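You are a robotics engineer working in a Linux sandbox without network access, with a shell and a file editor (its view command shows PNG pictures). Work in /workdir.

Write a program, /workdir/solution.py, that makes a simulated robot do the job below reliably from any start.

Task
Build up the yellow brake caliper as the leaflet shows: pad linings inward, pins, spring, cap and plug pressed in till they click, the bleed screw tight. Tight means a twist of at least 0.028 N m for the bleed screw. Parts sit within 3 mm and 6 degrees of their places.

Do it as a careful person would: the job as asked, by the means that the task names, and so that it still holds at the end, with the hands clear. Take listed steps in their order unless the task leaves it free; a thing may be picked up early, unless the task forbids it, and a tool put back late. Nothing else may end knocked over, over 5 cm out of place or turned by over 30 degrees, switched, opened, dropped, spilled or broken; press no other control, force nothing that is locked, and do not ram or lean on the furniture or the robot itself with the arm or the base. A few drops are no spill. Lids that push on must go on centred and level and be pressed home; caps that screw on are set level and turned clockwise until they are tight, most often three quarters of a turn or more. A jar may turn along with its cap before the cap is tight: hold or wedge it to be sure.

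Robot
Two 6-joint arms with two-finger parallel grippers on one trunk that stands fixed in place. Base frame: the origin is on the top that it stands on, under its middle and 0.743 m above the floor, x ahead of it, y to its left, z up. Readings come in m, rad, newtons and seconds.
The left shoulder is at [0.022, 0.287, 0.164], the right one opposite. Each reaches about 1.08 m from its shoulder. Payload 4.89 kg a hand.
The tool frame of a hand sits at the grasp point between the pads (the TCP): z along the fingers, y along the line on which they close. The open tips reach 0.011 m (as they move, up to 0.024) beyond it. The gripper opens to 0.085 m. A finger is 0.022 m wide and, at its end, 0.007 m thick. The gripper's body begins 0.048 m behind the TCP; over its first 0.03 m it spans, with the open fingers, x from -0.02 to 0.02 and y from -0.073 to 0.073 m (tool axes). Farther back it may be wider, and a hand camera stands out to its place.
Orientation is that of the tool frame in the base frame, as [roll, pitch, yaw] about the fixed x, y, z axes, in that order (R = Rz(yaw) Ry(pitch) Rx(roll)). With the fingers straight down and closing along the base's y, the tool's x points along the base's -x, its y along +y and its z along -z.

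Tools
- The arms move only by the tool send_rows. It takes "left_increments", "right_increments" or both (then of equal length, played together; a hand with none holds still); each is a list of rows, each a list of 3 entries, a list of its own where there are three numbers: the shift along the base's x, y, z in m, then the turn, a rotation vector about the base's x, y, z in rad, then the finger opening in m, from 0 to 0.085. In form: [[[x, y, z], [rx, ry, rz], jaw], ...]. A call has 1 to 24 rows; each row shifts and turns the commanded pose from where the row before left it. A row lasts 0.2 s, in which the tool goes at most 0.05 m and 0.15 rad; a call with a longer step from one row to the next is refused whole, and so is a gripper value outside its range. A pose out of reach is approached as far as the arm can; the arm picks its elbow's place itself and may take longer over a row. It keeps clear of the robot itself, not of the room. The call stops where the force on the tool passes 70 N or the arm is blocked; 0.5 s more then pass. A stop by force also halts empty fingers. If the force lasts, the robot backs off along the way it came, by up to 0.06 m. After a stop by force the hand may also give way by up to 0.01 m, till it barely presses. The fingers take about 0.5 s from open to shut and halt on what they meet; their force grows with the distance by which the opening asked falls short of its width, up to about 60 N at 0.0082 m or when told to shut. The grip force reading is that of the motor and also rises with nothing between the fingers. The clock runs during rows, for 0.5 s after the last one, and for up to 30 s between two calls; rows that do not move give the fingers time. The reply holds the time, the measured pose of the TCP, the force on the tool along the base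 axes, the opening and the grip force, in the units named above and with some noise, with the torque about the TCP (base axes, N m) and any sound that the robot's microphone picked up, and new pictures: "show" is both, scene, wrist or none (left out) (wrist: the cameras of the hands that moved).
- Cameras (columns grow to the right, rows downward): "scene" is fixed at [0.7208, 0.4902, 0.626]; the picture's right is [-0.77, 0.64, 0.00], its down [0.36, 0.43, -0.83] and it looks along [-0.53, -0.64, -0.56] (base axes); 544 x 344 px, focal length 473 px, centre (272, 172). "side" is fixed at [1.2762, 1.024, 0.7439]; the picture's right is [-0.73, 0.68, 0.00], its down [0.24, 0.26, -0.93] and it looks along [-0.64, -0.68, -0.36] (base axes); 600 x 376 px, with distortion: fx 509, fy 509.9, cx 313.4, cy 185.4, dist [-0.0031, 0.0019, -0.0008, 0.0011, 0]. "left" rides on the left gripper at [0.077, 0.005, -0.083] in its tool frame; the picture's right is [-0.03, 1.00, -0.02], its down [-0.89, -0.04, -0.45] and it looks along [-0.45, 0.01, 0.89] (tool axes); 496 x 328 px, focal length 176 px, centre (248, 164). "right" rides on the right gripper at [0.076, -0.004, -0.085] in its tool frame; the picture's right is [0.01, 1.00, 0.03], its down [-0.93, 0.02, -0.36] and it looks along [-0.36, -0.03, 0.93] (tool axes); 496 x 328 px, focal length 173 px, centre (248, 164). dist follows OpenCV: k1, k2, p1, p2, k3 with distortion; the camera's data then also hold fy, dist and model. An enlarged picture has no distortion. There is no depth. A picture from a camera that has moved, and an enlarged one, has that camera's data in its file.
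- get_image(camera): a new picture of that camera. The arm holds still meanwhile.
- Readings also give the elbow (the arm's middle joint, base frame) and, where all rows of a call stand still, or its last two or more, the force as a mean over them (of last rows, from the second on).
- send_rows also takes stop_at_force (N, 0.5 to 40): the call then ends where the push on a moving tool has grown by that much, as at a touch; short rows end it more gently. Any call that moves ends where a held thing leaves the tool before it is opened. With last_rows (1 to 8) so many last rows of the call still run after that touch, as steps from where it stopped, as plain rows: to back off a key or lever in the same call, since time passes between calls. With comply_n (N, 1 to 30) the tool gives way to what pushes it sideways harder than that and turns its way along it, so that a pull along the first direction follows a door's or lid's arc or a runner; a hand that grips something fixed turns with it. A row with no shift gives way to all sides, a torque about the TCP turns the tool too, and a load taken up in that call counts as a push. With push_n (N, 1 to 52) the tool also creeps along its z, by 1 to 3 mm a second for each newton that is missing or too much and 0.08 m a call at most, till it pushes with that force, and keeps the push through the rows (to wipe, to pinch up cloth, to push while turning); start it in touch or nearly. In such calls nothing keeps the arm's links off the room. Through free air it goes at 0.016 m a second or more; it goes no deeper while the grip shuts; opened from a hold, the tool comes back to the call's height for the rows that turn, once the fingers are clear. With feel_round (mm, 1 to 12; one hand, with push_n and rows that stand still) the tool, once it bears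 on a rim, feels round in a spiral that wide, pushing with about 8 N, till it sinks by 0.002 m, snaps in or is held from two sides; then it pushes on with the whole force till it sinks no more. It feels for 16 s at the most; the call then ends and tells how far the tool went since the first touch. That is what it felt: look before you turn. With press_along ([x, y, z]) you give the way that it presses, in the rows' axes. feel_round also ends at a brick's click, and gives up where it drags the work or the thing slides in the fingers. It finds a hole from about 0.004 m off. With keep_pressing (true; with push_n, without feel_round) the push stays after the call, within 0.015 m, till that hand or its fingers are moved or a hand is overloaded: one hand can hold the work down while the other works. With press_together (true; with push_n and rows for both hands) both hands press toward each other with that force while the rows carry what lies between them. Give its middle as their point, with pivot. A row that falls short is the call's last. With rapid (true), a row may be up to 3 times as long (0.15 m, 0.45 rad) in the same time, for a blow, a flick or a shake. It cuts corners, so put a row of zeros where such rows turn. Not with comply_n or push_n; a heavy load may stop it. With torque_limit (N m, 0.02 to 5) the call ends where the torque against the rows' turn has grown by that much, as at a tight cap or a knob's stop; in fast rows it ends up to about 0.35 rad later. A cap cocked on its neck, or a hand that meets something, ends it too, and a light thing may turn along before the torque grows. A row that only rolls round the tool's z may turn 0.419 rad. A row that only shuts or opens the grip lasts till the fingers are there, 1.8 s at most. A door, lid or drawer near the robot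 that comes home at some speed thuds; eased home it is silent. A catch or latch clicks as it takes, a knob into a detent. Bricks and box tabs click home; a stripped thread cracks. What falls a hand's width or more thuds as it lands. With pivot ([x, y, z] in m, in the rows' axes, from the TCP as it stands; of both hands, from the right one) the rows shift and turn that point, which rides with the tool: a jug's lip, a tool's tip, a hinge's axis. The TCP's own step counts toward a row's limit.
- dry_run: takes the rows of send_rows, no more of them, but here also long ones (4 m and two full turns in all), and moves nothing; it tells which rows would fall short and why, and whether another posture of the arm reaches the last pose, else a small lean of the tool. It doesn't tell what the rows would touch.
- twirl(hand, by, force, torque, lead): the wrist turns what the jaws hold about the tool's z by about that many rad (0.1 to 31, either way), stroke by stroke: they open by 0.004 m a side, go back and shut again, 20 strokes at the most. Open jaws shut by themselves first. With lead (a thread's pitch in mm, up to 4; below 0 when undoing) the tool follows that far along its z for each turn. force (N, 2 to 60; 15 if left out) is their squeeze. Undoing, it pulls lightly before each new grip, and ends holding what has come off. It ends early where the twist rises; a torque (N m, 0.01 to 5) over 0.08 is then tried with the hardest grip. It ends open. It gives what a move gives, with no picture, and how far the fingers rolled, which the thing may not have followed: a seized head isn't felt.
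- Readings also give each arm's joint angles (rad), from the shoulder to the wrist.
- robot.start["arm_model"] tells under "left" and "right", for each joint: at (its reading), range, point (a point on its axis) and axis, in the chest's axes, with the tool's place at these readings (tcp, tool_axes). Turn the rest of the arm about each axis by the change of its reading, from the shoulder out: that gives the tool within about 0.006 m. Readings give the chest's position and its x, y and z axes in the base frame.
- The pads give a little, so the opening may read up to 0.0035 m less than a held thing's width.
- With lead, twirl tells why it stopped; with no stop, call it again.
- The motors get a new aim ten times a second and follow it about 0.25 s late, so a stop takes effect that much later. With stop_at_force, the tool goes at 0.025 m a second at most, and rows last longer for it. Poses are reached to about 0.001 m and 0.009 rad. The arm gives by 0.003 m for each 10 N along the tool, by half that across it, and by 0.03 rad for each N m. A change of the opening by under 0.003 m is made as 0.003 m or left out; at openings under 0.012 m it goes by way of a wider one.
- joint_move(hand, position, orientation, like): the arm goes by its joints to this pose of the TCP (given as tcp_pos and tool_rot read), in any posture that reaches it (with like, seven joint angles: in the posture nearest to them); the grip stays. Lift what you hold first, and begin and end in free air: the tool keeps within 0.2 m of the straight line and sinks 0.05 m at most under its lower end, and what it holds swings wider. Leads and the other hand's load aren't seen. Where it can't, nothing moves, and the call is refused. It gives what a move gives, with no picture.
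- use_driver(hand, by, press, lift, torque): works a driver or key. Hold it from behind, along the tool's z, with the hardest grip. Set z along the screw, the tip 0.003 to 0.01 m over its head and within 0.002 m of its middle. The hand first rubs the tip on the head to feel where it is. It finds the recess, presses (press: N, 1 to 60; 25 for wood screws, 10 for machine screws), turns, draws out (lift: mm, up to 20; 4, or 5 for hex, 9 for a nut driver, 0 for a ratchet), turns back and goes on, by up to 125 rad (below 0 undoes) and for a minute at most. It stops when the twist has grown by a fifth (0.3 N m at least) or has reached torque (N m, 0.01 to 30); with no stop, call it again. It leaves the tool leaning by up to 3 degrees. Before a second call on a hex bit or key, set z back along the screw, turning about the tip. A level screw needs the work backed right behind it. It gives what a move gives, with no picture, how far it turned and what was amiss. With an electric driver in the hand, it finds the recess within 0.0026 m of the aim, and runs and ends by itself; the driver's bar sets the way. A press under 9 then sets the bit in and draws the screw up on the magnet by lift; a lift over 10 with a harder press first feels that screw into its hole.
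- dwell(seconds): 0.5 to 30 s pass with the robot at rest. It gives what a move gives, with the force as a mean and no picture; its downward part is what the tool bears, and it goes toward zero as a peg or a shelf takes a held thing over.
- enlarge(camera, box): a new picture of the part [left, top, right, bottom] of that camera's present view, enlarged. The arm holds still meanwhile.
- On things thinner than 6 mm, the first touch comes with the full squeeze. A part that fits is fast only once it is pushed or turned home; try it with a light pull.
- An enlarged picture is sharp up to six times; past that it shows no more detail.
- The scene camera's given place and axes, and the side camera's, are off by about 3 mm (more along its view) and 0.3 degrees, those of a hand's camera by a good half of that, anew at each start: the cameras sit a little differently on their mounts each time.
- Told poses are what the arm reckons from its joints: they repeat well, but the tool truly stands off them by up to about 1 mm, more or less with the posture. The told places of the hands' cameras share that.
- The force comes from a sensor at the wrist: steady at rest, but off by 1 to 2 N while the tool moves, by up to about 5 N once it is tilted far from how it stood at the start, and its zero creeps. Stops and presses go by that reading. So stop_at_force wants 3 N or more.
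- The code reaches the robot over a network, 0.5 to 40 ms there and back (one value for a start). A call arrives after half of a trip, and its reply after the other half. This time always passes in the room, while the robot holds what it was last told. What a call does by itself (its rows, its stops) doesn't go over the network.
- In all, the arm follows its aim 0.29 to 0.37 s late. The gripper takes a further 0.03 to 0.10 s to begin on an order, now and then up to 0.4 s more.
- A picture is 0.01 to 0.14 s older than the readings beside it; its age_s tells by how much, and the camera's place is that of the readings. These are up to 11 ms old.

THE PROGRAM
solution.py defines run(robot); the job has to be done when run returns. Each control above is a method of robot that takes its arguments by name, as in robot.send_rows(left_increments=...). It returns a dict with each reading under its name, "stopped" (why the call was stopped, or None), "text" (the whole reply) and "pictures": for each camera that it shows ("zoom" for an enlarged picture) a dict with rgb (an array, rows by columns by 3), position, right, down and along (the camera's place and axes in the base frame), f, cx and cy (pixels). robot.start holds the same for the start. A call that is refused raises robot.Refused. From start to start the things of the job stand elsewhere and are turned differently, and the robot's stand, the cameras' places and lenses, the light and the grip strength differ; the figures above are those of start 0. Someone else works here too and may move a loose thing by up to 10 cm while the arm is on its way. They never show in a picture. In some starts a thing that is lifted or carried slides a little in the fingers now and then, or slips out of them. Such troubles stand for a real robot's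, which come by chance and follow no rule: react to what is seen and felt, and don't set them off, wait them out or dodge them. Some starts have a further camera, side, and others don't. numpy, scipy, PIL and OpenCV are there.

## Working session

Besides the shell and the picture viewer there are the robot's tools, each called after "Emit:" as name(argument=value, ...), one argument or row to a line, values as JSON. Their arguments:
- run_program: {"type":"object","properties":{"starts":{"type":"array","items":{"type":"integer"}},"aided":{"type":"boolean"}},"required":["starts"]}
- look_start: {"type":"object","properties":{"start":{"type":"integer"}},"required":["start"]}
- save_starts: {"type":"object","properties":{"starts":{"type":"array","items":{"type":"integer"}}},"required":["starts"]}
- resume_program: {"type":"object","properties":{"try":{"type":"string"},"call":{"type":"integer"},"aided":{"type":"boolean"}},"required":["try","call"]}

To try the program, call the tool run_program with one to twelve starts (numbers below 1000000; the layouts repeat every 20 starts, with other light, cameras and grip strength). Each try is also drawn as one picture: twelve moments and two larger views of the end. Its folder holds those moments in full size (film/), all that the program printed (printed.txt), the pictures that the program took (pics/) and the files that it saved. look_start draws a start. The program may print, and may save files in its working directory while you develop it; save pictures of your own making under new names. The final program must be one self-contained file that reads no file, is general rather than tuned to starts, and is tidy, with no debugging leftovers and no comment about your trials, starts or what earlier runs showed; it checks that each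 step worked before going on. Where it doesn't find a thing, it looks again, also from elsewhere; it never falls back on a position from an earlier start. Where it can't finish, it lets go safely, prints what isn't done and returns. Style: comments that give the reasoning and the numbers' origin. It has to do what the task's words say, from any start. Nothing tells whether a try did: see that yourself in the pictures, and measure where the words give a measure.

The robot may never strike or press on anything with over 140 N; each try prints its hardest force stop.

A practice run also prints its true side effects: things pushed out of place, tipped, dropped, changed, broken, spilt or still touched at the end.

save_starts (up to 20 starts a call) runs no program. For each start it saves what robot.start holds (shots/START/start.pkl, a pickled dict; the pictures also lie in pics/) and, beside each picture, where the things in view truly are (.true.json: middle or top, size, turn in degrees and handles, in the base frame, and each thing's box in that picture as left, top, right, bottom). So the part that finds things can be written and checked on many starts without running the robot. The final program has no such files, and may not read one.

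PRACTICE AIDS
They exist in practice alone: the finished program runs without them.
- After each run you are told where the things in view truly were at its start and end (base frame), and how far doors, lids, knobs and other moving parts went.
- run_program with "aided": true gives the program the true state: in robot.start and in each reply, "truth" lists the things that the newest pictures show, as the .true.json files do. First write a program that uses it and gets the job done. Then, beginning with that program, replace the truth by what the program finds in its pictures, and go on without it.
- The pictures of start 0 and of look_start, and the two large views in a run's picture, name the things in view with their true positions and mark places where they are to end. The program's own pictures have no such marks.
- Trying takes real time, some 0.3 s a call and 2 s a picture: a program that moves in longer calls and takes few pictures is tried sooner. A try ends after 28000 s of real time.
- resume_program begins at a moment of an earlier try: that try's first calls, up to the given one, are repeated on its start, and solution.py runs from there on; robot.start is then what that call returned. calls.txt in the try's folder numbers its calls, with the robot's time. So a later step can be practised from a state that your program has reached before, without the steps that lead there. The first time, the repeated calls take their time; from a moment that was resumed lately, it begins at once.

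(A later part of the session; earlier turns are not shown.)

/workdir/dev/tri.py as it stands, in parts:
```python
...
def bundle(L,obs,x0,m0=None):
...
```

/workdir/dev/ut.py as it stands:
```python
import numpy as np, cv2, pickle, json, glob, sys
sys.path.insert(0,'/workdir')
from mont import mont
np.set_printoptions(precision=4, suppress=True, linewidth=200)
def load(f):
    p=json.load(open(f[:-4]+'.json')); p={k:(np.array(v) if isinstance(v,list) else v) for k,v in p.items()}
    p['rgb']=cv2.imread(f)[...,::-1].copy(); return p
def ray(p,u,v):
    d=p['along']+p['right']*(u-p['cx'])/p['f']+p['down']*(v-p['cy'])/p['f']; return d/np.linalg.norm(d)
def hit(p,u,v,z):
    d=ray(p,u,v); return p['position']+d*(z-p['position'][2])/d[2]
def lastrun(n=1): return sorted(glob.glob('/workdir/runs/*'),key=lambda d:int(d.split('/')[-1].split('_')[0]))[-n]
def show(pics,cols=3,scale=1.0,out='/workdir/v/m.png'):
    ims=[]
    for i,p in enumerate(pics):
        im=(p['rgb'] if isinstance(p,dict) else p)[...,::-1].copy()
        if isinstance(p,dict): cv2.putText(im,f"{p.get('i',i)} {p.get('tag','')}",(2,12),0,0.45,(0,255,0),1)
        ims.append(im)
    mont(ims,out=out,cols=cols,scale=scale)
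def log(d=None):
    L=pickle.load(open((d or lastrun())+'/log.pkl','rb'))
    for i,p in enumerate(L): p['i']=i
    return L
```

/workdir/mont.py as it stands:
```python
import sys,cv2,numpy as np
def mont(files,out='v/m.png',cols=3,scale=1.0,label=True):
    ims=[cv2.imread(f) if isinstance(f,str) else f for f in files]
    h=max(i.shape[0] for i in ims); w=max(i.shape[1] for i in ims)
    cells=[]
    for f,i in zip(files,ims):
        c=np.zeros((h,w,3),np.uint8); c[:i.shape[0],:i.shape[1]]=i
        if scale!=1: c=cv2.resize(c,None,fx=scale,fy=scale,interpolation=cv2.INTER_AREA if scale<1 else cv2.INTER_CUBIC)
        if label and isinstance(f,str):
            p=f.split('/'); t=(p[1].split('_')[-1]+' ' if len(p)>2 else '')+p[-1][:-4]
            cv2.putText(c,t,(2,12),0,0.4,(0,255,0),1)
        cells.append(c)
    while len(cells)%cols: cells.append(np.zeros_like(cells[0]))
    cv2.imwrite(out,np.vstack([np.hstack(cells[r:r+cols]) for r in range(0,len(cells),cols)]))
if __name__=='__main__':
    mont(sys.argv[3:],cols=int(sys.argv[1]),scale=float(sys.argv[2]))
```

```bash
cd /workdir; python3 -c "
import pickle,numpy as np
for s in range(0,40,3):
    d=pickle.load(open(f'shots/{s}/start.pkl','rb')); m=d['arm_model']
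    print(s,m['left']['point'][0],m['right']['point'][0],d['chest position'],d['left_joint angles'],d['right_joint angles'])
from scipy.spatial.transform import Rotation as Rot
for s in range(0,40,4):
  d=pickle.load(open(f'shots/{s}/start.pkl','rb'))
  for h in('left','right'):
    R=Rot.from_euler('xyz',d[h+'_tool_rot']).as_matrix(); p=d['pictures'][h]
    print(s,h,(R.T@(p['position']-d[h+'_tcp_pos'])).round(3),(R.T@p['along']).round(2),p['f'],p['rgb'].shape,[k for k in p if k in('dist','fy')], [k for k in d['pictures']['scene'] if k in('dist','fy')])
"
mkdir -p src; cat > src/a_head.py <<'EOF'
"""Builds up the yellow brake caliper: pads, pins, spring, bleed screw, inlet plug, dust cap."""
import itertools
import math

import cv2
import numpy as np
from scipy.spatial import ConvexHull
from scipy.spatial.transform import Rotation

MM = 0.001
DEG = math.pi / 180
X, Y, Z = np.eye(3)
ZERO = np.zeros(3)
HANDS = ("left", "right")


class Trouble(Exception):
    """A step did not work out as it should; the text says what was seen or felt."""


# ---------------------------------------------------------------------------------------------
# Poses
# ---------------------------------------------------------------------------------------------

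def norm(v):
    return float(np.linalg.norm(v))


def unit(v):
    return v / np.maximum(np.linalg.norm(v, axis=-1, keepdims=True), 1e-12)


def wrap(angle):
    return (angle + math.pi) % (2 * math.pi) - math.pi


def turn(vector):
    """The matrix of a rotation vector."""
    return cv2.Rodrigues(np.asarray(vector, float))[0]


def turn_between(first, second):
    """The rotation vector, about the base's axes, that takes one orientation into the other."""
    return Rotation.from_matrix(second @ first.T).as_rotvec()


class Pose:
    """A frame: its origin p, its axes as the columns of R, and the size s of what it carries."""

    def __init__(self, p=ZERO, R=np.eye(3), s=1.0):
        self.p, self.R, self.s = np.array(p, float), np.array(R, float), float(s)

    def __matmul__(self, inner):
        return Pose(self.out(inner.p), self.R @ inner.R, self.s * inner.s)

    def out(self, points):
        """Points given in this frame, in the frame around it."""
        return self.p + self.s * np.asarray(points, float) @ self.R.T

    def into(self, points):
        return (np.asarray(points, float) - self.p) @ self.R / self.s

    def inverse(self):
        return Pose(self.into(ZERO), self.R.T, 1 / self.s)

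    def shifted(self, by):
        return Pose(self.p + by, self.R, self.s)

    @property
    def yaw(self):
        return math.atan2(self.R[1, 0], self.R[0, 0])

    @property
    def lean(self):
        """The angle between this frame's z and the vertical."""
        return math.acos(np.clip(self.R[2, 2], -1, 1))


def upright(p, yaw, s=1.0):
    return Pose(p, turn(yaw * Z), s)


def pointing_down(yaw):
    """The tool's axes with the fingers straight down and the camera's side facing along yaw."""
    return turn(yaw * Z) @ np.diag([1.0, -1.0, -1.0])


EOF
cat > src/b_shape.py <<'EOF'
# ---------------------------------------------------------------------------------------------
# Shapes: things as sets of convex solids, from which their visible edges follow
# ---------------------------------------------------------------------------------------------

def box(xs, ys, zs):
    return np.array(list(itertools.product(xs, ys, zs)), float)


def prism(outline, ys):
    """An outline in the x-z plane, drawn out along y."""
    return np.array([(x, y, z) for x, z in outline for y in ys], float)


def circle(centre, axis, radius, corners=32):
    """A circle about the x (0), y (1) or z (2) axis."""
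    angles = np.arange(corners) * 2 * math.pi / corners
    points = np.tile(np.array(centre, float), (corners, 1))
    points[:, (axis + 1) % 3] += radius * np.cos(angles)
    points[:, (axis + 2) % 3] += radius * np.sin(angles)
    return points


def turned(centre, axis, profile, corners=32):
    """A convex turned part; profile lists (place along the axis, radius)."""
    return np.vstack([circle(np.array(centre, float) + at * np.eye(3)[axis], axis, radius, corners)
                      for at, radius in profile])


def mirrored(outline):
    return list(outline) + [(-x, z) for x, z in outline]


class Shape:
    """solids: corner lists in mm. loops: (closed line, the way it faces), such as a hole's rim.
    blinds: solids that hide what is behind them but whose own edges are too soft to measure."""

    def __init__(self, solids, loops=(), blinds=()):
        edges, self.hulls = [], []
        for number, corners in enumerate(list(solids) + list(blinds)):
            hull = ConvexHull(corners * MM)
            middle = hull.points.mean(0)
            reach = np.linalg.norm(hull.points - middle, axis=1).max()
            self.hulls.append((np.unique(hull.equations.round(7), axis=0), middle, reach))
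            if number >= len(solids):
                continue
            normals = hull.equations[:, :3]
            for i, triangle in enumerate(hull.simplices):
                for k, j in enumerate(hull.neighbors[i]):
                    if j > i and normals[i] @ normals[j] < 0.99999:
                        edges.append((*hull.points[np.delete(triangle, k)], normals[i], normals[j]))
        self.corners = np.vstack(list(solids) + list(blinds)) * MM
        # Faces that meet at under 25 degrees belong to a round surface: only its outline shows.
        sharp = [first @ second < math.cos(25 * DEG) for _, _, first, second in edges]
        for line, facing in loops:
            edges += [(a, b, facing, facing) for a, b in zip(line * MM, np.roll(line * MM, 1, 0))]
            sharp += [True] * len(line)
        self.start, self.end, self.face_a, self.face_b = (np.array(v) for v in zip(*edges))
        self.sharp = np.array(sharp)

    def hides(self, eye, points, grown=-0.05 * MM):
        """Which points are hidden from the eye by this shape, grown by so much all round."""
        hidden = np.zeros(len(points), bool)
        rays = eye - points
        ways = unit(rays)
        for planes, middle, reach in self.hulls:
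            passing = np.linalg.norm(np.cross(middle - points, ways), axis=1)
            near = np.flatnonzero(~hidden & (passing < reach + 2 * max(grown, 0)))
            if not len(near):
                continue
            height = points[near] @ planes[:, :3].T + planes[:, 3] - grown
            climb = rays[near] @ planes[:, :3].T + 1e-12
            crossing = -height / climb
            enters = np.where(climb < 0, crossing, 0).max(1).clip(0)
            leaves = np.where(climb > 0, crossing, 1).min(1).clip(None, 1)
            hidden[near] = enters < leaves
        return hidden

    def edges(self, eye, spacing):
        """Points along the edges that show from the eye, and the edges' directions there."""
        front_a = np.sum((eye - self.start) * self.face_a, 1) > 0
        front_b = np.sum((eye - self.start) * self.face_b, 1) > 0
        shown = (front_a != front_b) | (self.sharp & front_a)
        start, run = self.start[shown], (self.end - self.start)[shown]
        lengths = np.linalg.norm(run, axis=1)
        ends = np.cumsum(lengths)
        marks = np.arange(spacing / 2, ends[-1], spacing)
        edge = np.searchsorted(ends, marks)
        points = start[edge] + run[edge] * (1 - (ends[edge] - marks) / lengths[edge])[:, None]
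        seen = ~self.hides(eye, points)
        return points[seen], unit(run[edge][seen])


EOF
cat > dev/fitdims.py <<'EOF'
from ut import *
exec(open('../src/a_head.py').read()); exec(open('../src/b_shape.py').read())
from scipy.optimize import least_squares
def camof(p,m,e=np.zeros(6)):
    C=np.stack([p['right'],p['down'],p['along']],1)
    return p['position']+C@m[:3]+e[:3], C@turn(m[3:])
def proj(p,m,Xs,e=np.zeros(6)):
    c,C=camof(p,m,e); q=(Xs-c)@C
    return np.stack([p['cx']-0.5+p['f']*q[...,0]/q[...,2],p['cy']-0.5+p['f']*q[...,1]/q[...,2]],-1)
def search(p,uv,n,rng):
    if 'sm' not in p: p['sm']=cv2.GaussianBlur(p['rgb'].astype(np.float32),(0,0),0.7)
    s=np.arange(-rng-1,rng+1.01,0.5); t=n[:,::-1]*[1,-1]
    prof=0
    for k in(-1.5,0,1.5):
        q=(uv[:,None]+s[None,:,None]*n[:,None]+k*t[:,None]).astype(np.float32)
        prof=prof+cv2.remap(p['sm'],q[...,0],q[...,1],cv2.INTER_LINEAR,borderMode=cv2.BORDER_REPLICATE)/3
    g=np.linalg.norm(prof[:,2:]-prof[:,:-2],axis=2); s=s[1:-1]
    pk=(g[:,1:-1]>=g[:,2:])&(g[:,1:-1]>g[:,:-2])
    sc=np.sqrt(g[:,1:-1])*pk*np.exp(-0.5*(s[1:-1]/(0.7*rng))**2)
    k=sc.argmax(1)+1; i=np.arange(len(k)); a,b,c=g[i,k-1],g[i,k],g[i,k+1]
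    off=s[k]+0.25*(a-c)/np.minimum(a-2*b+c,-1e-6)
    return off,b*(sc.max(1)>0)
def bary(shape_fn,D,names,pts,sh):
    # derivative of each sample wrt the dimensions, via its edge's ends
    from scipy.spatial import cKDTree
    def allpts(D):
        so,lo,bl=shape_fn(D); return np.vstack(list(so)+[l for l,_ in lo])*MM
    P0=allpts(D); tr=cKDTree(P0); ia=tr.query(sh.start)[1]; ib=tr.query(sh.end)[1]
    dP=np.stack([(allpts({**D,n:D[n]+0.01})-P0)/0.01 for n in names],-1) if names else np.zeros((len(P0),3,0))
    run=sh.end-sh.start; L2=(run**2).sum(1)
    out=[]
    for P in pts:
        t=(((P[:,None]-sh.start)*run).sum(2)/L2).clip(0,1)
        d=np.linalg.norm(P[:,None]-sh.start-t[...,None]*run,axis=2); e=d.argmin(1); t=t[np.arange(len(P)),e][:,None,None]
        out.append(dP[ia[e]]*(1-t)+dP[ib[e]]*t)
    return out
def fitdims(shape_fn,D,names,pose,pics,m,free=(0,1,2,5),fitmount=True,ranges=(8,6,4,3,2,2),esig=0.0002):
    D=dict(D); m=np.array(m,float); E=np.zeros((len(pics),3))
    for rng in ranges:
        sh=Shape(*shape_fn(D)); data=[]
        for p,e in zip(pics,E):
            c,C=camof(p,m,e); dist=norm(c-pose.p)
            P,T=sh.edges(pose.into(c),3*dist/p['f'])
            uv=proj(p,m,pose.out(P),e); t=unit(proj(p,m,pose.out(P+T*1e-4),e)-uv); n=t[:,::-1]*[1,-1]
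            H,W=p['rgb'].shape[:2]; ok=(uv>3).all(1)&(uv<[W-4,H-4]).all(1)
            P,uv,n=P[ok],uv[ok],n[ok]
            if len(P)==0: data.append((P,uv,n,np.zeros(0))); continue
            off,g=search(p,uv,n,rng); ok=g>3
            data.append((P[ok],(uv+off[:,None]*n)[ok],n[ok],np.minimum(g[ok]/15,1)))
        dPs=bary(shape_fn,D,names,[d[0] for d in data],sh); nd=len(names)
        def unpack(x):
            d=np.zeros(6); d[list(free)]=x[:len(free)]; k=len(free)
            return Pose(pose.p+d[:3],turn(d[3:])@pose.R,pose.s), m+x[k:k+6]*fitmount, x[k+6:k+6+nd]*1000, E+x[k+6+nd:].reshape(-1,3)
        def res(x):
            po,mm,dd,ee=unpack(x); r=[]
            for p,(P,tg,n,w),dP,e in zip(pics,data,dPs,ee):
                r.append(((proj(p,mm,po.out(P+dP@dd),e)-tg)*n).sum(1))
            return np.concatenate(r),np.concatenate([3*mm[:3]/0.002,3*mm[3:]/0.003,dd/2,3*ee.ravel()/esig,x*10])
        x=np.zeros(len(free)+6+nd+E.size); w0=np.concatenate([d[3] for d in data])
        r,pr=res(x); J=[];Jp=[]
        for i in range(len(x)):
            y=x.copy(); y[i]+=1e-5; a,b=res(y); J.append((a-r)/1e-5); Jp.append((b-pr)/1e-5)
        J=np.array(J).T; Jp=np.array(Jp).T
        for it in range(8):
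            rr=r+J@x; w=w0/(1+(rr/(rng/4))**2)/0.25
            x=-np.linalg.solve(J.T@(J*w[:,None])+Jp.T@Jp,J.T@(r*w)+Jp.T@pr)
        pose,m,dd,E=unpack(x)
        for n_,v in zip(names,dd): D[n_]+=v
    print('med res',np.median(abs(rr)).round(2),'pose',pose.p,round(pose.yaw/DEG,2),'lean',round(pose.lean/DEG,2),'mount',m,'Emax',abs(E).max(0))
    print({k:round(float(v),2) for k,v in D.items()})
    return D,pose,m,E
def overlay(p,m,items,e=np.zeros(3),k=2):
    im=cv2.resize(p['rgb'],None,fx=k,fy=k,interpolation=cv2.INTER_CUBIC)
    for sh,pose in items:
        c,C=camof(p,m,e); P,T=sh.edges(pose.into(c),2*norm(c-pose.p)/p['f'])
        for u,v in (proj(p,m,pose.out(P),e)+0.5)*k-0.5:
            if 0<=u<im.shape[1]-1 and 0<=v<im.shape[0]-1: im[int(round(v)),int(round(u))]=(255,0,255)
    return im
EOF
cat > dev/m_cal.py <<'EOF'
from fitdims import *
L=pickle.load(open('survey2.pkl','rb'))
D=dict(bx=53.8,by=44.4,bz=102.2,br=8.3,hr=4.7,hr2=4.7,bi=41.5,bo=63.5,bw=32.2,bt=94.3,bo2=67.5,bz2=90,bi2=37.5,bz3=80,lx=23,lz=98,lr=7.2,ly0=27,ly1=37,wy=39,wr=6.3,whr=3.6,dw=9.5,dz=72,dr=125,px=100,py=70,pz=7,pr=14,pr2=9,piy=26,piz=55,sx=90,sy=61,sz=8,sr=7,ex=57.5,ez=65.4,ey=57,er=6.5,wally=52,top=80)
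def fn(D):
    g=type('o',(),D); so=[];lo=[];bl=[]
    for s in(-1,1):
        so.append(turned((s*g.bx,g.by,0),2,[(g.top,g.br),(g.bz,g.br)]))
        lo.append((circle((s*g.bx,g.by,g.bz),2,g.hr if s>0 else g.hr2),Z))
        so.append(prism([(s*g.bi,g.bt),(s*g.bo,g.bt),(s*g.bo2,g.bz2),(s*g.bo2,g.bz3),(s*g.bi2,g.bz3)],(-g.bw,g.bw)))
        bl.append(box((s*38,s*67),(-30,30),(35,80)))
        bl.append(prism(mirrored([(70,g.top),(70,52),(45,28)]),(s*g.piy,s*g.wally)))
        bl.append(turned((0,0,g.piz),1,[(s*50,25),(s*59,24)]))
        for t in(-1,1):
            so.append(np.vstack([turned((s*g.lx,0,g.lz),1,[(t*g.ly0,g.lr),(t*g.ly1,g.lr)]),box((s*g.lx-g.lr,s*g.lx+g.lr),(t*g.ly0,t*g.ly1),(g.top-1,))]))
            lo.append((circle((s*g.sx,t*g.sy,g.pz+1),2,g.sr),Z))
            so.append(turned((s*g.ex,0,g.ez),1,[(t*g.wally,g.er),(t*g.ey,g.er)],12)[1::2])
        so.append(turned((s*g.lx,0,g.lz),1,[(-g.ly1,g.wr),(-g.wy,g.wr)]))
        lo.append((circle((s*g.lx,-g.wy,g.lz),1,g.whr),-Y))
        lo.append((circle((s*g.lx,g.ly1,g.lz),1,g.whr),Y))
        for r in(g.pr,g.pr2): lo.append((circle((0,s*g.piy,g.piz),1,r),-s*Y))
    a=np.linspace(-0.32,0.32,13)
    so.append(prism([(g.dr*np.sin(t),g.dz-g.dr*(1-np.cos(t))) for t in a]+[(-40,20),(40,20)],(-g.dw,g.dw)))
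    bl.append(box((-45,45),(-30,30),(19,35)))
    so.append(box((-g.px,g.px),(-g.py,g.py),(g.pz-6,g.pz)))
    return so,lo,bl
pics=[L[i] for i in (0,1,2,3,4,5,6,9,10,11,12,15,16,17)]
pose=upright([0.4682,-0.1528,-0.005],91*DEG); m=[-0.0033,0.0011,-0.0023,0.0021,0.0014,-0.0033]
D,pose,m,E=fitdims(fn,D,[k for k in D if k not in('bz','top')],pose,pics,m,free=range(6),ranges=(8,8,6,6,4,3,2,2))
print(E*1000)
sh=Shape(*fn(D))
show([overlay(pics[i],m,[(sh,pose)],E[i]) for i in (0,3,5,8)],cols=2)
pickle.dump((D,pose.p,pose.R,m),open('cal_fit.pkl','wb'))
EOF
cd dev; time python3 m_cal.py
```

```text
0 [0.06, 0.42, 0.0] [0.06, -0.42, 0.0] [-0.0001, -0.0002, 0.1639] [0.276, 0.112, 0.0, 1.477, 1.59, 1.571, 0.276] [-0.119, -0.267, 0.0, 1.787, 1.52, 1.571, -0.119]
3 [0.06, 0.42, 0.0] [0.06, -0.42, 0.0] [-0.0, 0.0, 0.1642] [0.309, -0.377, 0.0, 1.908, 1.529, 1.571, 0.309] [0.007, 0.255, 0.0, 1.473, 1.728, 1.571, 0.007]
6 [0.06, 0.42, 0.0] [0.06, -0.42, 0.0] [-0.0001, -0.0, 0.164] [0.337, 0.178, 0.0, 1.442, 1.62, 1.571, 0.335] [-0.278, -0.274, 0.0, 1.84, 1.569, 1.571, -0.278]
9 [0.06, 0.42, 0.0] [0.06, -0.42, 0.0] [0.0001, -0.0, 0.1639] [0.387, 0.234, 0.0, 1.307, 1.543, 1.571, 0.387] [-0.194, -0.325, 0.0, 1.784, 1.457, 1.573, -0.194]
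12 [0.06, 0.42, 0.0] [0.06, -0.42, 0.0] [-0.0001, -0.0001, 0.1641] [0.466, 0.089, 0.0, 1.37, 1.459, 1.569, 0.464] [-0.188, 0.012, 0.0, 1.463, 1.475, 1.571, -0.188]
15 [0.06, 0.42, 0.0] [0.06, -0.42, 0.0] [-0.0, 0.0001, 0.1639] [0.368, -0.026, 0.0, 1.504, 1.478, 1.571, 0.368] [-0.335, -0.021, 0.0, 1.667, 1.648, 1.571, -0.335]
18 [0.06, 0.42, 0.0] [0.06, -0.42, 0.0] [-0.0002, 0.0, 0.1639] [0.23, 0.197, 0.0, 1.431, 1.628, 1.571, 0.23] [-0.187, 0.154, 0.0, 1.414, 1.567, 1.571, -0.188]
21 [0.06, 0.42, 0.0] [0.06, -0.42, 0.0] [-0.0001, -0.0, 0.164] [0.291, 0.129, 0.0, 1.459, 1.588, 1.571, 0.293] [-0.115, -0.002, 0.0, 1.611, 1.613, 1.571, -0.113]
24 [0.06, 0.42, 0.0] [0.06, -0.42, 0.0] [0.0001, 0.0001, 0.1641] [0.429, 0.038, 0.0, 1.518, 1.557, 1.571, 0.429] [0.129, -0.592, 0.0, 2.058, 1.466, 1.573, 0.131]
27 [0.06, 0.42, 0.0] [0.06, -0.42, 0.0] [0.0001, 0.0001, 0.164] [0.037, 0.152, 0.0, 1.485, 1.639, 1.571, 0.037] [0.4, -0.243, 0.0, 2.019, 1.777, 1.571, 0.4]
30 [0.06, 0.42, 0.0] [0.06, -0.42, 0.0] [-0.0001, -0.0001, 0.164] [0.709, 0.126, 0.0, 1.405, 1.532, 1.569, 0.709] [-1.325, -0.337, 0.0, 1.96, 1.623, 1.574, -1.321]
33 [0.06, 0.42, 0.0] [0.06, -0.42, 0.0] [-0.0002, 0.0001, 0.1639] [-0.131, 0.108, 0.0, 1.63, 1.738, 1.571, -0.131] [0.216, 0.272, 0.0, 1.419, 1.689, 1.571, 0.218]
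36 [0.06, 0.42, 0.0] [0.06, -0.42, 0.0] [-0.0, -0.0001, 0.1641] [0.483, 0.347, 0.0, 1.257, 1.604, 1.571, 0.485] [-0.148, -0.293, 0.0, 1.915, 1.621, 1.571, -0.15]
39 [0.06, 0.42, 0.0] [0.06, -0.42, 0.0] [0.0003, -0.0, 0.1639] [-0.037, -0.192, 0.0, 1.866, 1.674, 1.573, -0.037] [0.248, 0.082, 0.0, 1.435, 1.517, 1.571, 0.248]
0 left [ 0.077  0.005 -0.084] [-0.45  0.01  0.89] 176.4 (328, 496, 3) [] []
0 right [ 0.076 -0.003 -0.084] [-0.36 -0.03  0.93] 173.4 (328, 496, 3) [] []
4 left [ 0.078  0.001 -0.087] [-0.4  -0.03  0.92] 163.4 (328, 496, 3) [] []
4 right [ 0.077  0.003 -0.086] [-0.39 -0.06  0.92] 169.9 (328, 496, 3) [] []
8 left [ 0.074 -0.002 -0.085] [-0.47  0.03  0.88] 154.2 (328, 496, 3) [] []
8 right [ 0.074  0.004 -0.084] [-0.49 -0.02  0.87] 167.3 (328, 496, 3) [] []
12 left [ 0.075  0.005 -0.086] [-0.4  -0.01  0.91] 175.6 (328, 496, 3) [] []
12 right [ 0.073 -0.003 -0.081] [-0.49  0.03  0.87] 147.6 (328, 496, 3) [] []
16 left [ 0.075  0.001 -0.085] [-0.36  0.02  0.93] 150.7 (328, 496, 3) [] []
16 right [ 0.075  0.005 -0.083] [-0.36  0.01  0.93] 174.8 (328, 496, 3) [] []
20 left [ 0.073  0.    -0.081] [-0.42  0.02  0.91] 149.0 (328, 496, 3) [] []
20 right [ 0.075 -0.005 -0.08 ] [-0.5  -0.04  0.86] 161.0 (328, 496, 3) [] []
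24 left [ 0.076 -0.003 -0.088] [-0.37  0.    0.93] 145.3 (328, 496, 3) [] []
24 right [ 0.084  0.005 -0.087] [-0.44  0.01  0.9 ] 172.7 (328, 496, 3) [] []
28 left [ 0.079 -0.003 -0.083] [-0.36  0.06  0.93] 165.3 (328, 496, 3) [] []
28 right [ 0.081  0.002 -0.082] [-0.4   0.01  0.92] 166.5 (328, 496, 3) [] []
32 left [ 0.082  0.004 -0.083] [-0.5  -0.04  0.86] 166.6 (328, 496, 3) [] []
32 right [ 0.08  -0.004 -0.083] [-0.37 -0.02  0.93] 154.7 (328, 496, 3) [] []
36 left [ 0.081  0.002 -0.083] [-0.39 -0.06  0.92] 153.5 (328, 496, 3) [] []
36 right [ 0.073  0.002 -0.083] [-0.5   0.03  0.87] 163.6 (328, 496, 3) [] []
med res 0.31 pose [ 0.4679 -0.1527 -0.0059] 91.05 lean 0.04 mount [-0.0027 -0.0004  0.0003  0.0024 -0.0006 -0.0018] Emax [0.0002 0.0002 0.0001]
{'bx': 53.45, 'by': 43.96, 'bz': 102.2, 'br': 9.31, 'hr': 4.85, 'hr2': 4.93, 'bi': 39.49, 'bo': 63.03, 'bw': 32.5, 'bt': 92.91, 'bo2': 68.69, 'bz2': 87.2, 'bi2': 35.46, 'bz3': 83.36, 'lx': 22.98, 'lz': 96.43, 'lr': 7.05, 'ly0': 26.48, 'ly1': 38.36, 'wy': 38.44, 'wr': 7.04, 'whr': 3.25, 'dw': 10.68, 'dz': 73.86, 'dr': 131.09, 'px': 100.25, 'py': 71.67, 'pz': 7.4, 'pr': 16.33, 'pr2': 16.32, 'piy': 27.6, 'piz': 51.0, 'sx': 90.22, 'sy': 61.02, 'sz': 8.0, 'sr': 7.79, 'ex': 57.42, 'ez': 63.76, 'ey': 56.74, 'er': 7.18, 'wally': 53.55, 'top': 80.0}
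[[ 0.1602  0.1187  0.1052]
 [ 0.2267  0.0182  0.0617]
 [ 0.12   -0.0971 -0.0214]
 [ 0.0964 -0.102  -0.0694]
 [-0.1862  0.0547 -0.0625]
 [-0.0417 -0.0279 -0.0147]
 [-0.0751  0.0618 -0.064 ]
 [-0.0699 -0.0745  0.1159]
 [-0.0419 -0.0348  0.0253]
 [-0.0758 -0.1865 -0.0095]
 [ 0.1615  0.0844 -0.1006]
 [-0.2293  0.1302  0.01  ]
 [ 0.0111  0.1018  0.0345]
 [-0.056  -0.0472 -0.0105]]
real	0m14.957s
user	0m15.394s
sys	0m0.883s
```

View /workdir/v/m.png

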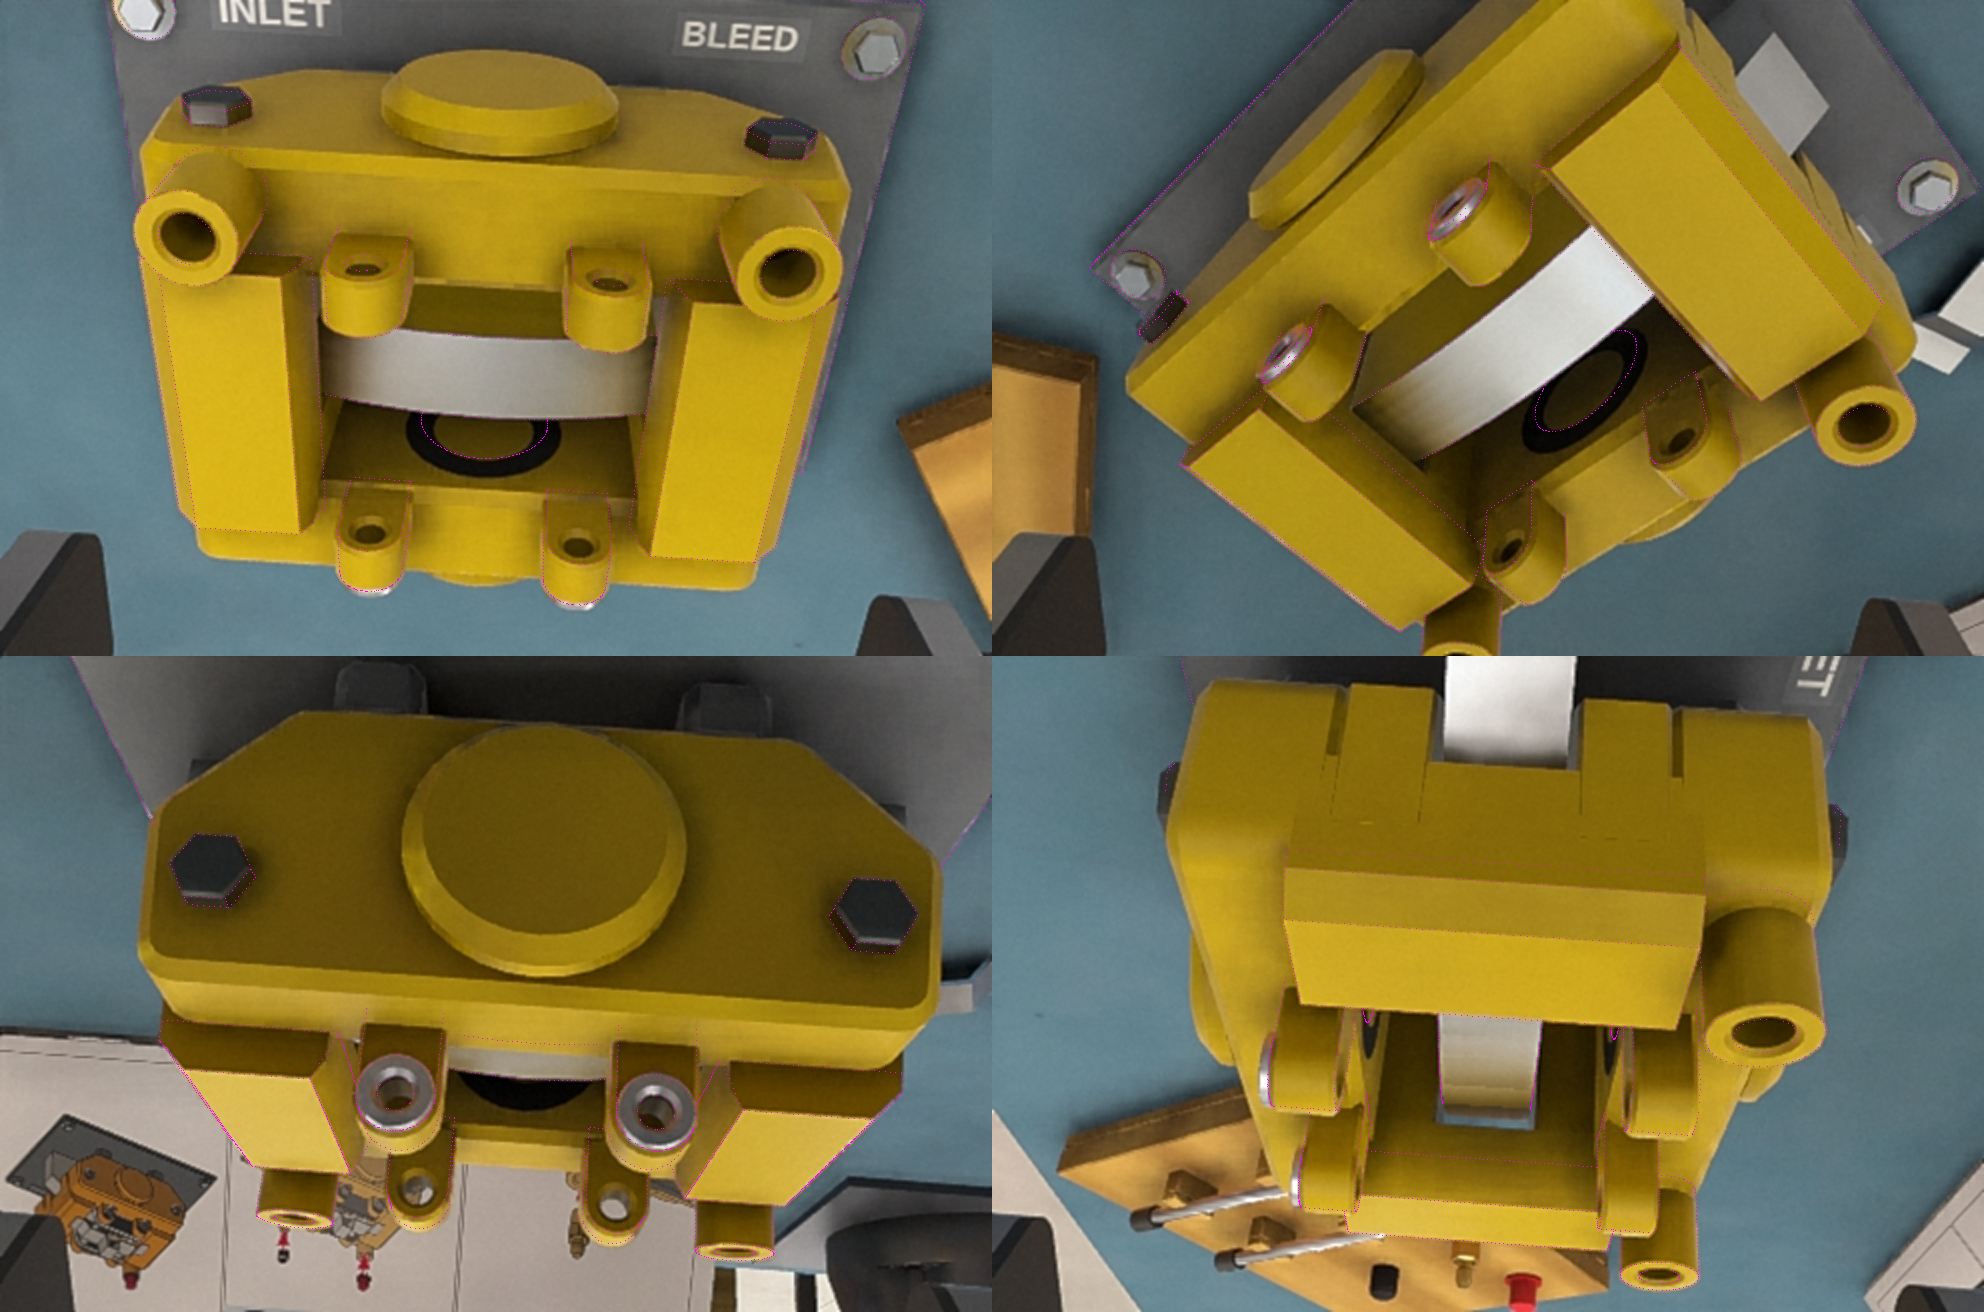

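```bash
cd /workdir/dev; sed -i 's/im\[int(round(v)),int(round(u))\]=(255,0,255)/im[int(v):int(v)+2,int(u):int(u)+2]=(255,0,255)/; s/P,T=sh.edges(pose.into(c),2\*norm/P,T=sh.edges(pose.into(c),3*norm/' fitdims.py; cat > m_cal.py <<'EOF'
from fitdims import *
L=pickle.load(open('survey2.pkl','rb'))
D={'bx': 53.45, 'by': 43.96, 'bz': 102.2, 'br': 9.31, 'hr': 4.85, 'hr2': 4.93,'hz':101.2,'cr':6.2, 'bi': 39.49, 'bo': 63.03, 'bw': 32.5, 'bt': 92.91, 'bo2': 68.69, 'bz2': 87.2, 'bi2': 36.8, 'bz3': 80, 'lx': 22.98, 'lz': 96.43, 'lr': 7.05, 'ly0': 27, 'ly1': 37.5,'ly2':37.5, 'wy': 40, 'wr': 6.3, 'whr': 3.5,'whr2':3.5,'hy':39,'hy2':37, 'dw': 10.68, 'dz': 73.86, 'dr': 131.09, 'px': 100.25, 'py': 71.67, 'pz': 7.4, 'pr': 21, 'pr2': 13.5, 'piy': 27., 'piz': 53.0, 'sx': 90.22, 'sy': 61.02, 'sr': 7.79, 'ex': 57.42, 'ez': 63.76, 'ey': 56.74, 'er': 7.18, 'wally': 53.55, 'top': 80.0,'wx':69,'w1':53,'w2':47,'w3':24,'cy':59,'cr1':24.5,'cr2':21.5}
def fn(D):
    g=type('o',(),D); so=[];lo=[];bl=[]
    for s in(-1,1):
        so.append(turned((s*g.bx,g.by,0),2,[(70,g.br),(g.bz,g.br)]))
        lo.append((circle((s*g.bx,g.by,g.bz),2,g.hr if s>0 else g.hr2),Z))
        so.append(prism([(s*g.bi,g.bt),(s*g.bo,g.bt),(s*g.bo2,g.bz2),(s*g.bo2,75),(s*g.bi2,75)],(-g.bw,g.bw)))
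        bl.append(box((s*36,s*69),(-30,30),(30,77)))
        ol=lambda i:mirrored([(g.wx-3-i/2,g.top-i),(g.wx-i,g.top-3-i/2),(g.wx-i,g.w1),(g.w2-i/2,g.w3+i)])
        so.append(np.vstack([prism(ol(0),(s*(g.piy+0.2),s*(g.wally-2))),prism(ol(2),(s*g.wally,))]))
        so.append(turned((0,0,g.piz),1,[(s*45,g.cr1),(s*(g.cy-3),g.cr1),(s*g.cy,g.cr2)]))
        for t in(-1,1):
            ly1=g.ly1 if t<0 else g.ly2
            so.append(np.vstack([turned((s*g.lx,0,g.lz),1,[(t*g.ly0,g.lr),(t*ly1,g.lr)]),box((s*g.lx-g.lr,s*g.lx+g.lr),(t*g.ly0,t*ly1),(78,))]))
            lo.append((circle((s*g.sx,t*g.sy,g.pz+1),2,g.sr),Z))
            so.append(turned((s*g.ex,0,g.ez),1,[(t*g.wally,g.er),(t*g.ey,g.er)],12)[1::2])
        so.append(turned((s*g.lx,0,g.lz),1,[(-g.ly1,g.wr),(-g.wy,g.wr)]))
        lo.append((circle((s*g.lx,-g.wy,g.lz),1,g.whr),-Y))
        lo.append((circle((s*g.lx,g.ly2,g.lz),1,g.whr2),Y))
        for r in(g.pr,g.pr2): lo.append((circle((0,s*g.piy,g.piz),1,r),-s*Y))
    a=np.linspace(-0.32,0.32,13)
    so.append(prism([(g.dr*np.sin(t),g.dz-g.dr*(1-np.cos(t))) for t in a]+[(-40,25),(40,25)],(-g.dw,g.dw)))
    bl.append(box((-45,45),(-30,30),(24,33)))
    so.append(box((-g.px,g.px),(-g.py,g.py),(g.pz-6,g.pz)))
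    return so,lo,bl
pics=[L[i] for i in (0,1,2,3,4,5,6,9,10,11,12,15,16,17)]
pose=upright([0.4679,-0.1527,-0.0059],91.05*DEG); m=[-0.0027,-0.0004,0.0003,0.0024,-0.0006,-0.0018]
D,pose,m,E=fitdims(fn,D,[k for k in D if k not in('bz',)],pose,pics,m,free=range(6),ranges=(6,5,4,3,3,2,2))
sh=Shape(*fn(D))
show([overlay(pics[i],m,[(sh,pose)],E[i]) for i in (1,4,6,7)],cols=2,scale=0.9)
pickle.dump((D,pose.p,pose.R,m),open('cal_fit.pkl','wb'))
EOF
python3 m_cal.py; cp ../v/m.png ../v/m1.png
cat > t2.py <<'EOF'
from tri import *
L=pickle.load(open('survey2.pkl','rb'))
m=pickle.load(open('cal_fit.pkl','rb'))[3]
k=2176/2161
def c(x,y): return ((x*k)%544,(y*k)%344)
obs={'c1':{19:c(651,13),20:c(1201,10)},'c2':{19:c(953,36),20:c(1489,37),21:c(1774,222)},'c3':{19:c(906,289),20:c(1441,218),23:c(101,348)},'c4':{19:c(659,269),23:c(429,375)},
}
del obs['c2'][21]
m_,P=bundle(L,obs,[0.426,-0.375,0.0],m)
R=Rot.from_rotvec([0,0,np.radians(127)]).as_matrix()
for k_ in P: print(k_,((P[k_]-[0.426,-0.375,-0.005])@R*1000).round(1))
obs={n:{27:c(*a),28:c(*b)} for n,a,b in [('e',(1152,450),(1708,443)),('f',(1189,451),(1743,445)),('g',(1214,452),(1764,461)),('h',(1303,458),(1845,466)),('i',(1308,455),(1849,495)),('j',(1372,459),(1904,499)),('e2',(1527,474),(2051,466)),('e3',(1513,562),(2039,530))]}
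m_,P=bundle(L,obs,[0.376,-0.259,0.0],m)
R=Rot.from_rotvec([0,0,np.radians(113)]).as_matrix()
for k_ in P: print(k_,((P[k_]-[0.376,-0.259,-0.005])@R*1000).round(1))
R=Rot.from_rotvec([0,0,np.radians(125)]).as_matrix()
for n,uv,z in [('bl',c(612,971),0.014),('bl',c(950,988),0.014),('tip',c(630,744),0.026),('tip',c(737,747),0.026),('head',c(648,949),0.026),('head',c(736,953),0.026),('head0',c(736,931),0.026),('cap',c(856,870),0.028),('plug',c(958,745),0.027),('screw',c(849,740),0.034),('cr',c(618,784),0.027),('cr',c(649,785),0.027),('cr',c(629,891),0.027),('cr',c(750,896),0.027)]:
    print(n,((hit(L[31],*uv,z)-[0.519,0.097,-0.005])@R*1000).round(1))
EOF
python3 t2.py
```

```text
med res 0.29 pose [ 0.4679 -0.1527 -0.0059] 91.05 lean 0.04 mount [-0.0027 -0.0003  0.0004  0.0028 -0.0005 -0.0017] Emax [0.0002 0.0002 0.0001]
{'bx': 53.41, 'by': 43.93, 'bz': 102.2, 'br': 9.3, 'hr': 4.87, 'hr2': 4.94, 'hz': 101.2, 'cr': 6.2, 'bi': 39.48, 'bo': 62.99, 'bw': 32.5, 'bt': 92.91, 'bo2': 68.69, 'bz2': 87.19, 'bi2': 34.15, 'bz3': 80.0, 'lx': 22.94, 'lz': 96.52, 'lr': 7.02, 'ly0': 26.46, 'ly1': 38.43, 'ly2': 38.12, 'wy': 40.04, 'wr': 6.81, 'whr': 4.27, 'whr2': 4.66, 'hy': 39.0, 'hy2': 37.0, 'dw': 10.69, 'dz': 73.82, 'dr': 130.76, 'px': 100.2, 'py': 71.66, 'pz': 7.46, 'pr': 19.74, 'pr2': 12.54, 'piy': 26.47, 'piz': 56.42, 'sx': 90.2, 'sy': 61.09, 'sr': 7.74, 'ex': 57.42, 'ez': 63.77, 'ey': 56.65, 'er': 7.15, 'wally': 53.46, 'top': 82.38, 'wx': 69.14, 'w1': 48.03, 'w2': 47.34, 'w3': 24.68, 'cy': 58.12, 'cr1': 24.83, 'cr2': 23.64}
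mount [0. 0. 0. 0. 0. 0.] rms 0.6611098534454515
c1 [52.4 62.6 12.2]
c2 [ 51.8 -61.2  14.4]
c3 [-52.6 -61.9  11.2]
c4 [-51.4  62.7  11.5]
mount [0. 0. 0. 0. 0. 0.] rms 0.5544604622137959
e [-48.7  10.4   1.9]
f [-39.   10.8   2.3]
g [-31.7  10.6  10.5]
h [-9.8 10.8 10.2]
i [-8.  10.8 26. ]
j [ 6.4 10.9 26.1]
e2 [47.2 11.3  1.8]
e3 [47.4 -9.5  1.9]
bl [-99.  -70.6  19. ]
bl [ 98.1 -72.   19. ]
tip [-70.4  39.1  31. ]
tip [-23.   38.9  31. ]
head [-71.5 -53.1  31. ]
head [-23.7 -53.3  31. ]
head0 [-23.7 -41.5  31. ]
cap [34.4 -9.7 33. ]
plug [71.1 41.  32. ]
screw [24.3 40.5 39. ]
cr [-77.4  23.6  32. ]
cr [-63.1  23.5  32. ]
cr [-77.9 -23.2  32. ]
cr [-16.5 -23.5  32. ]
```

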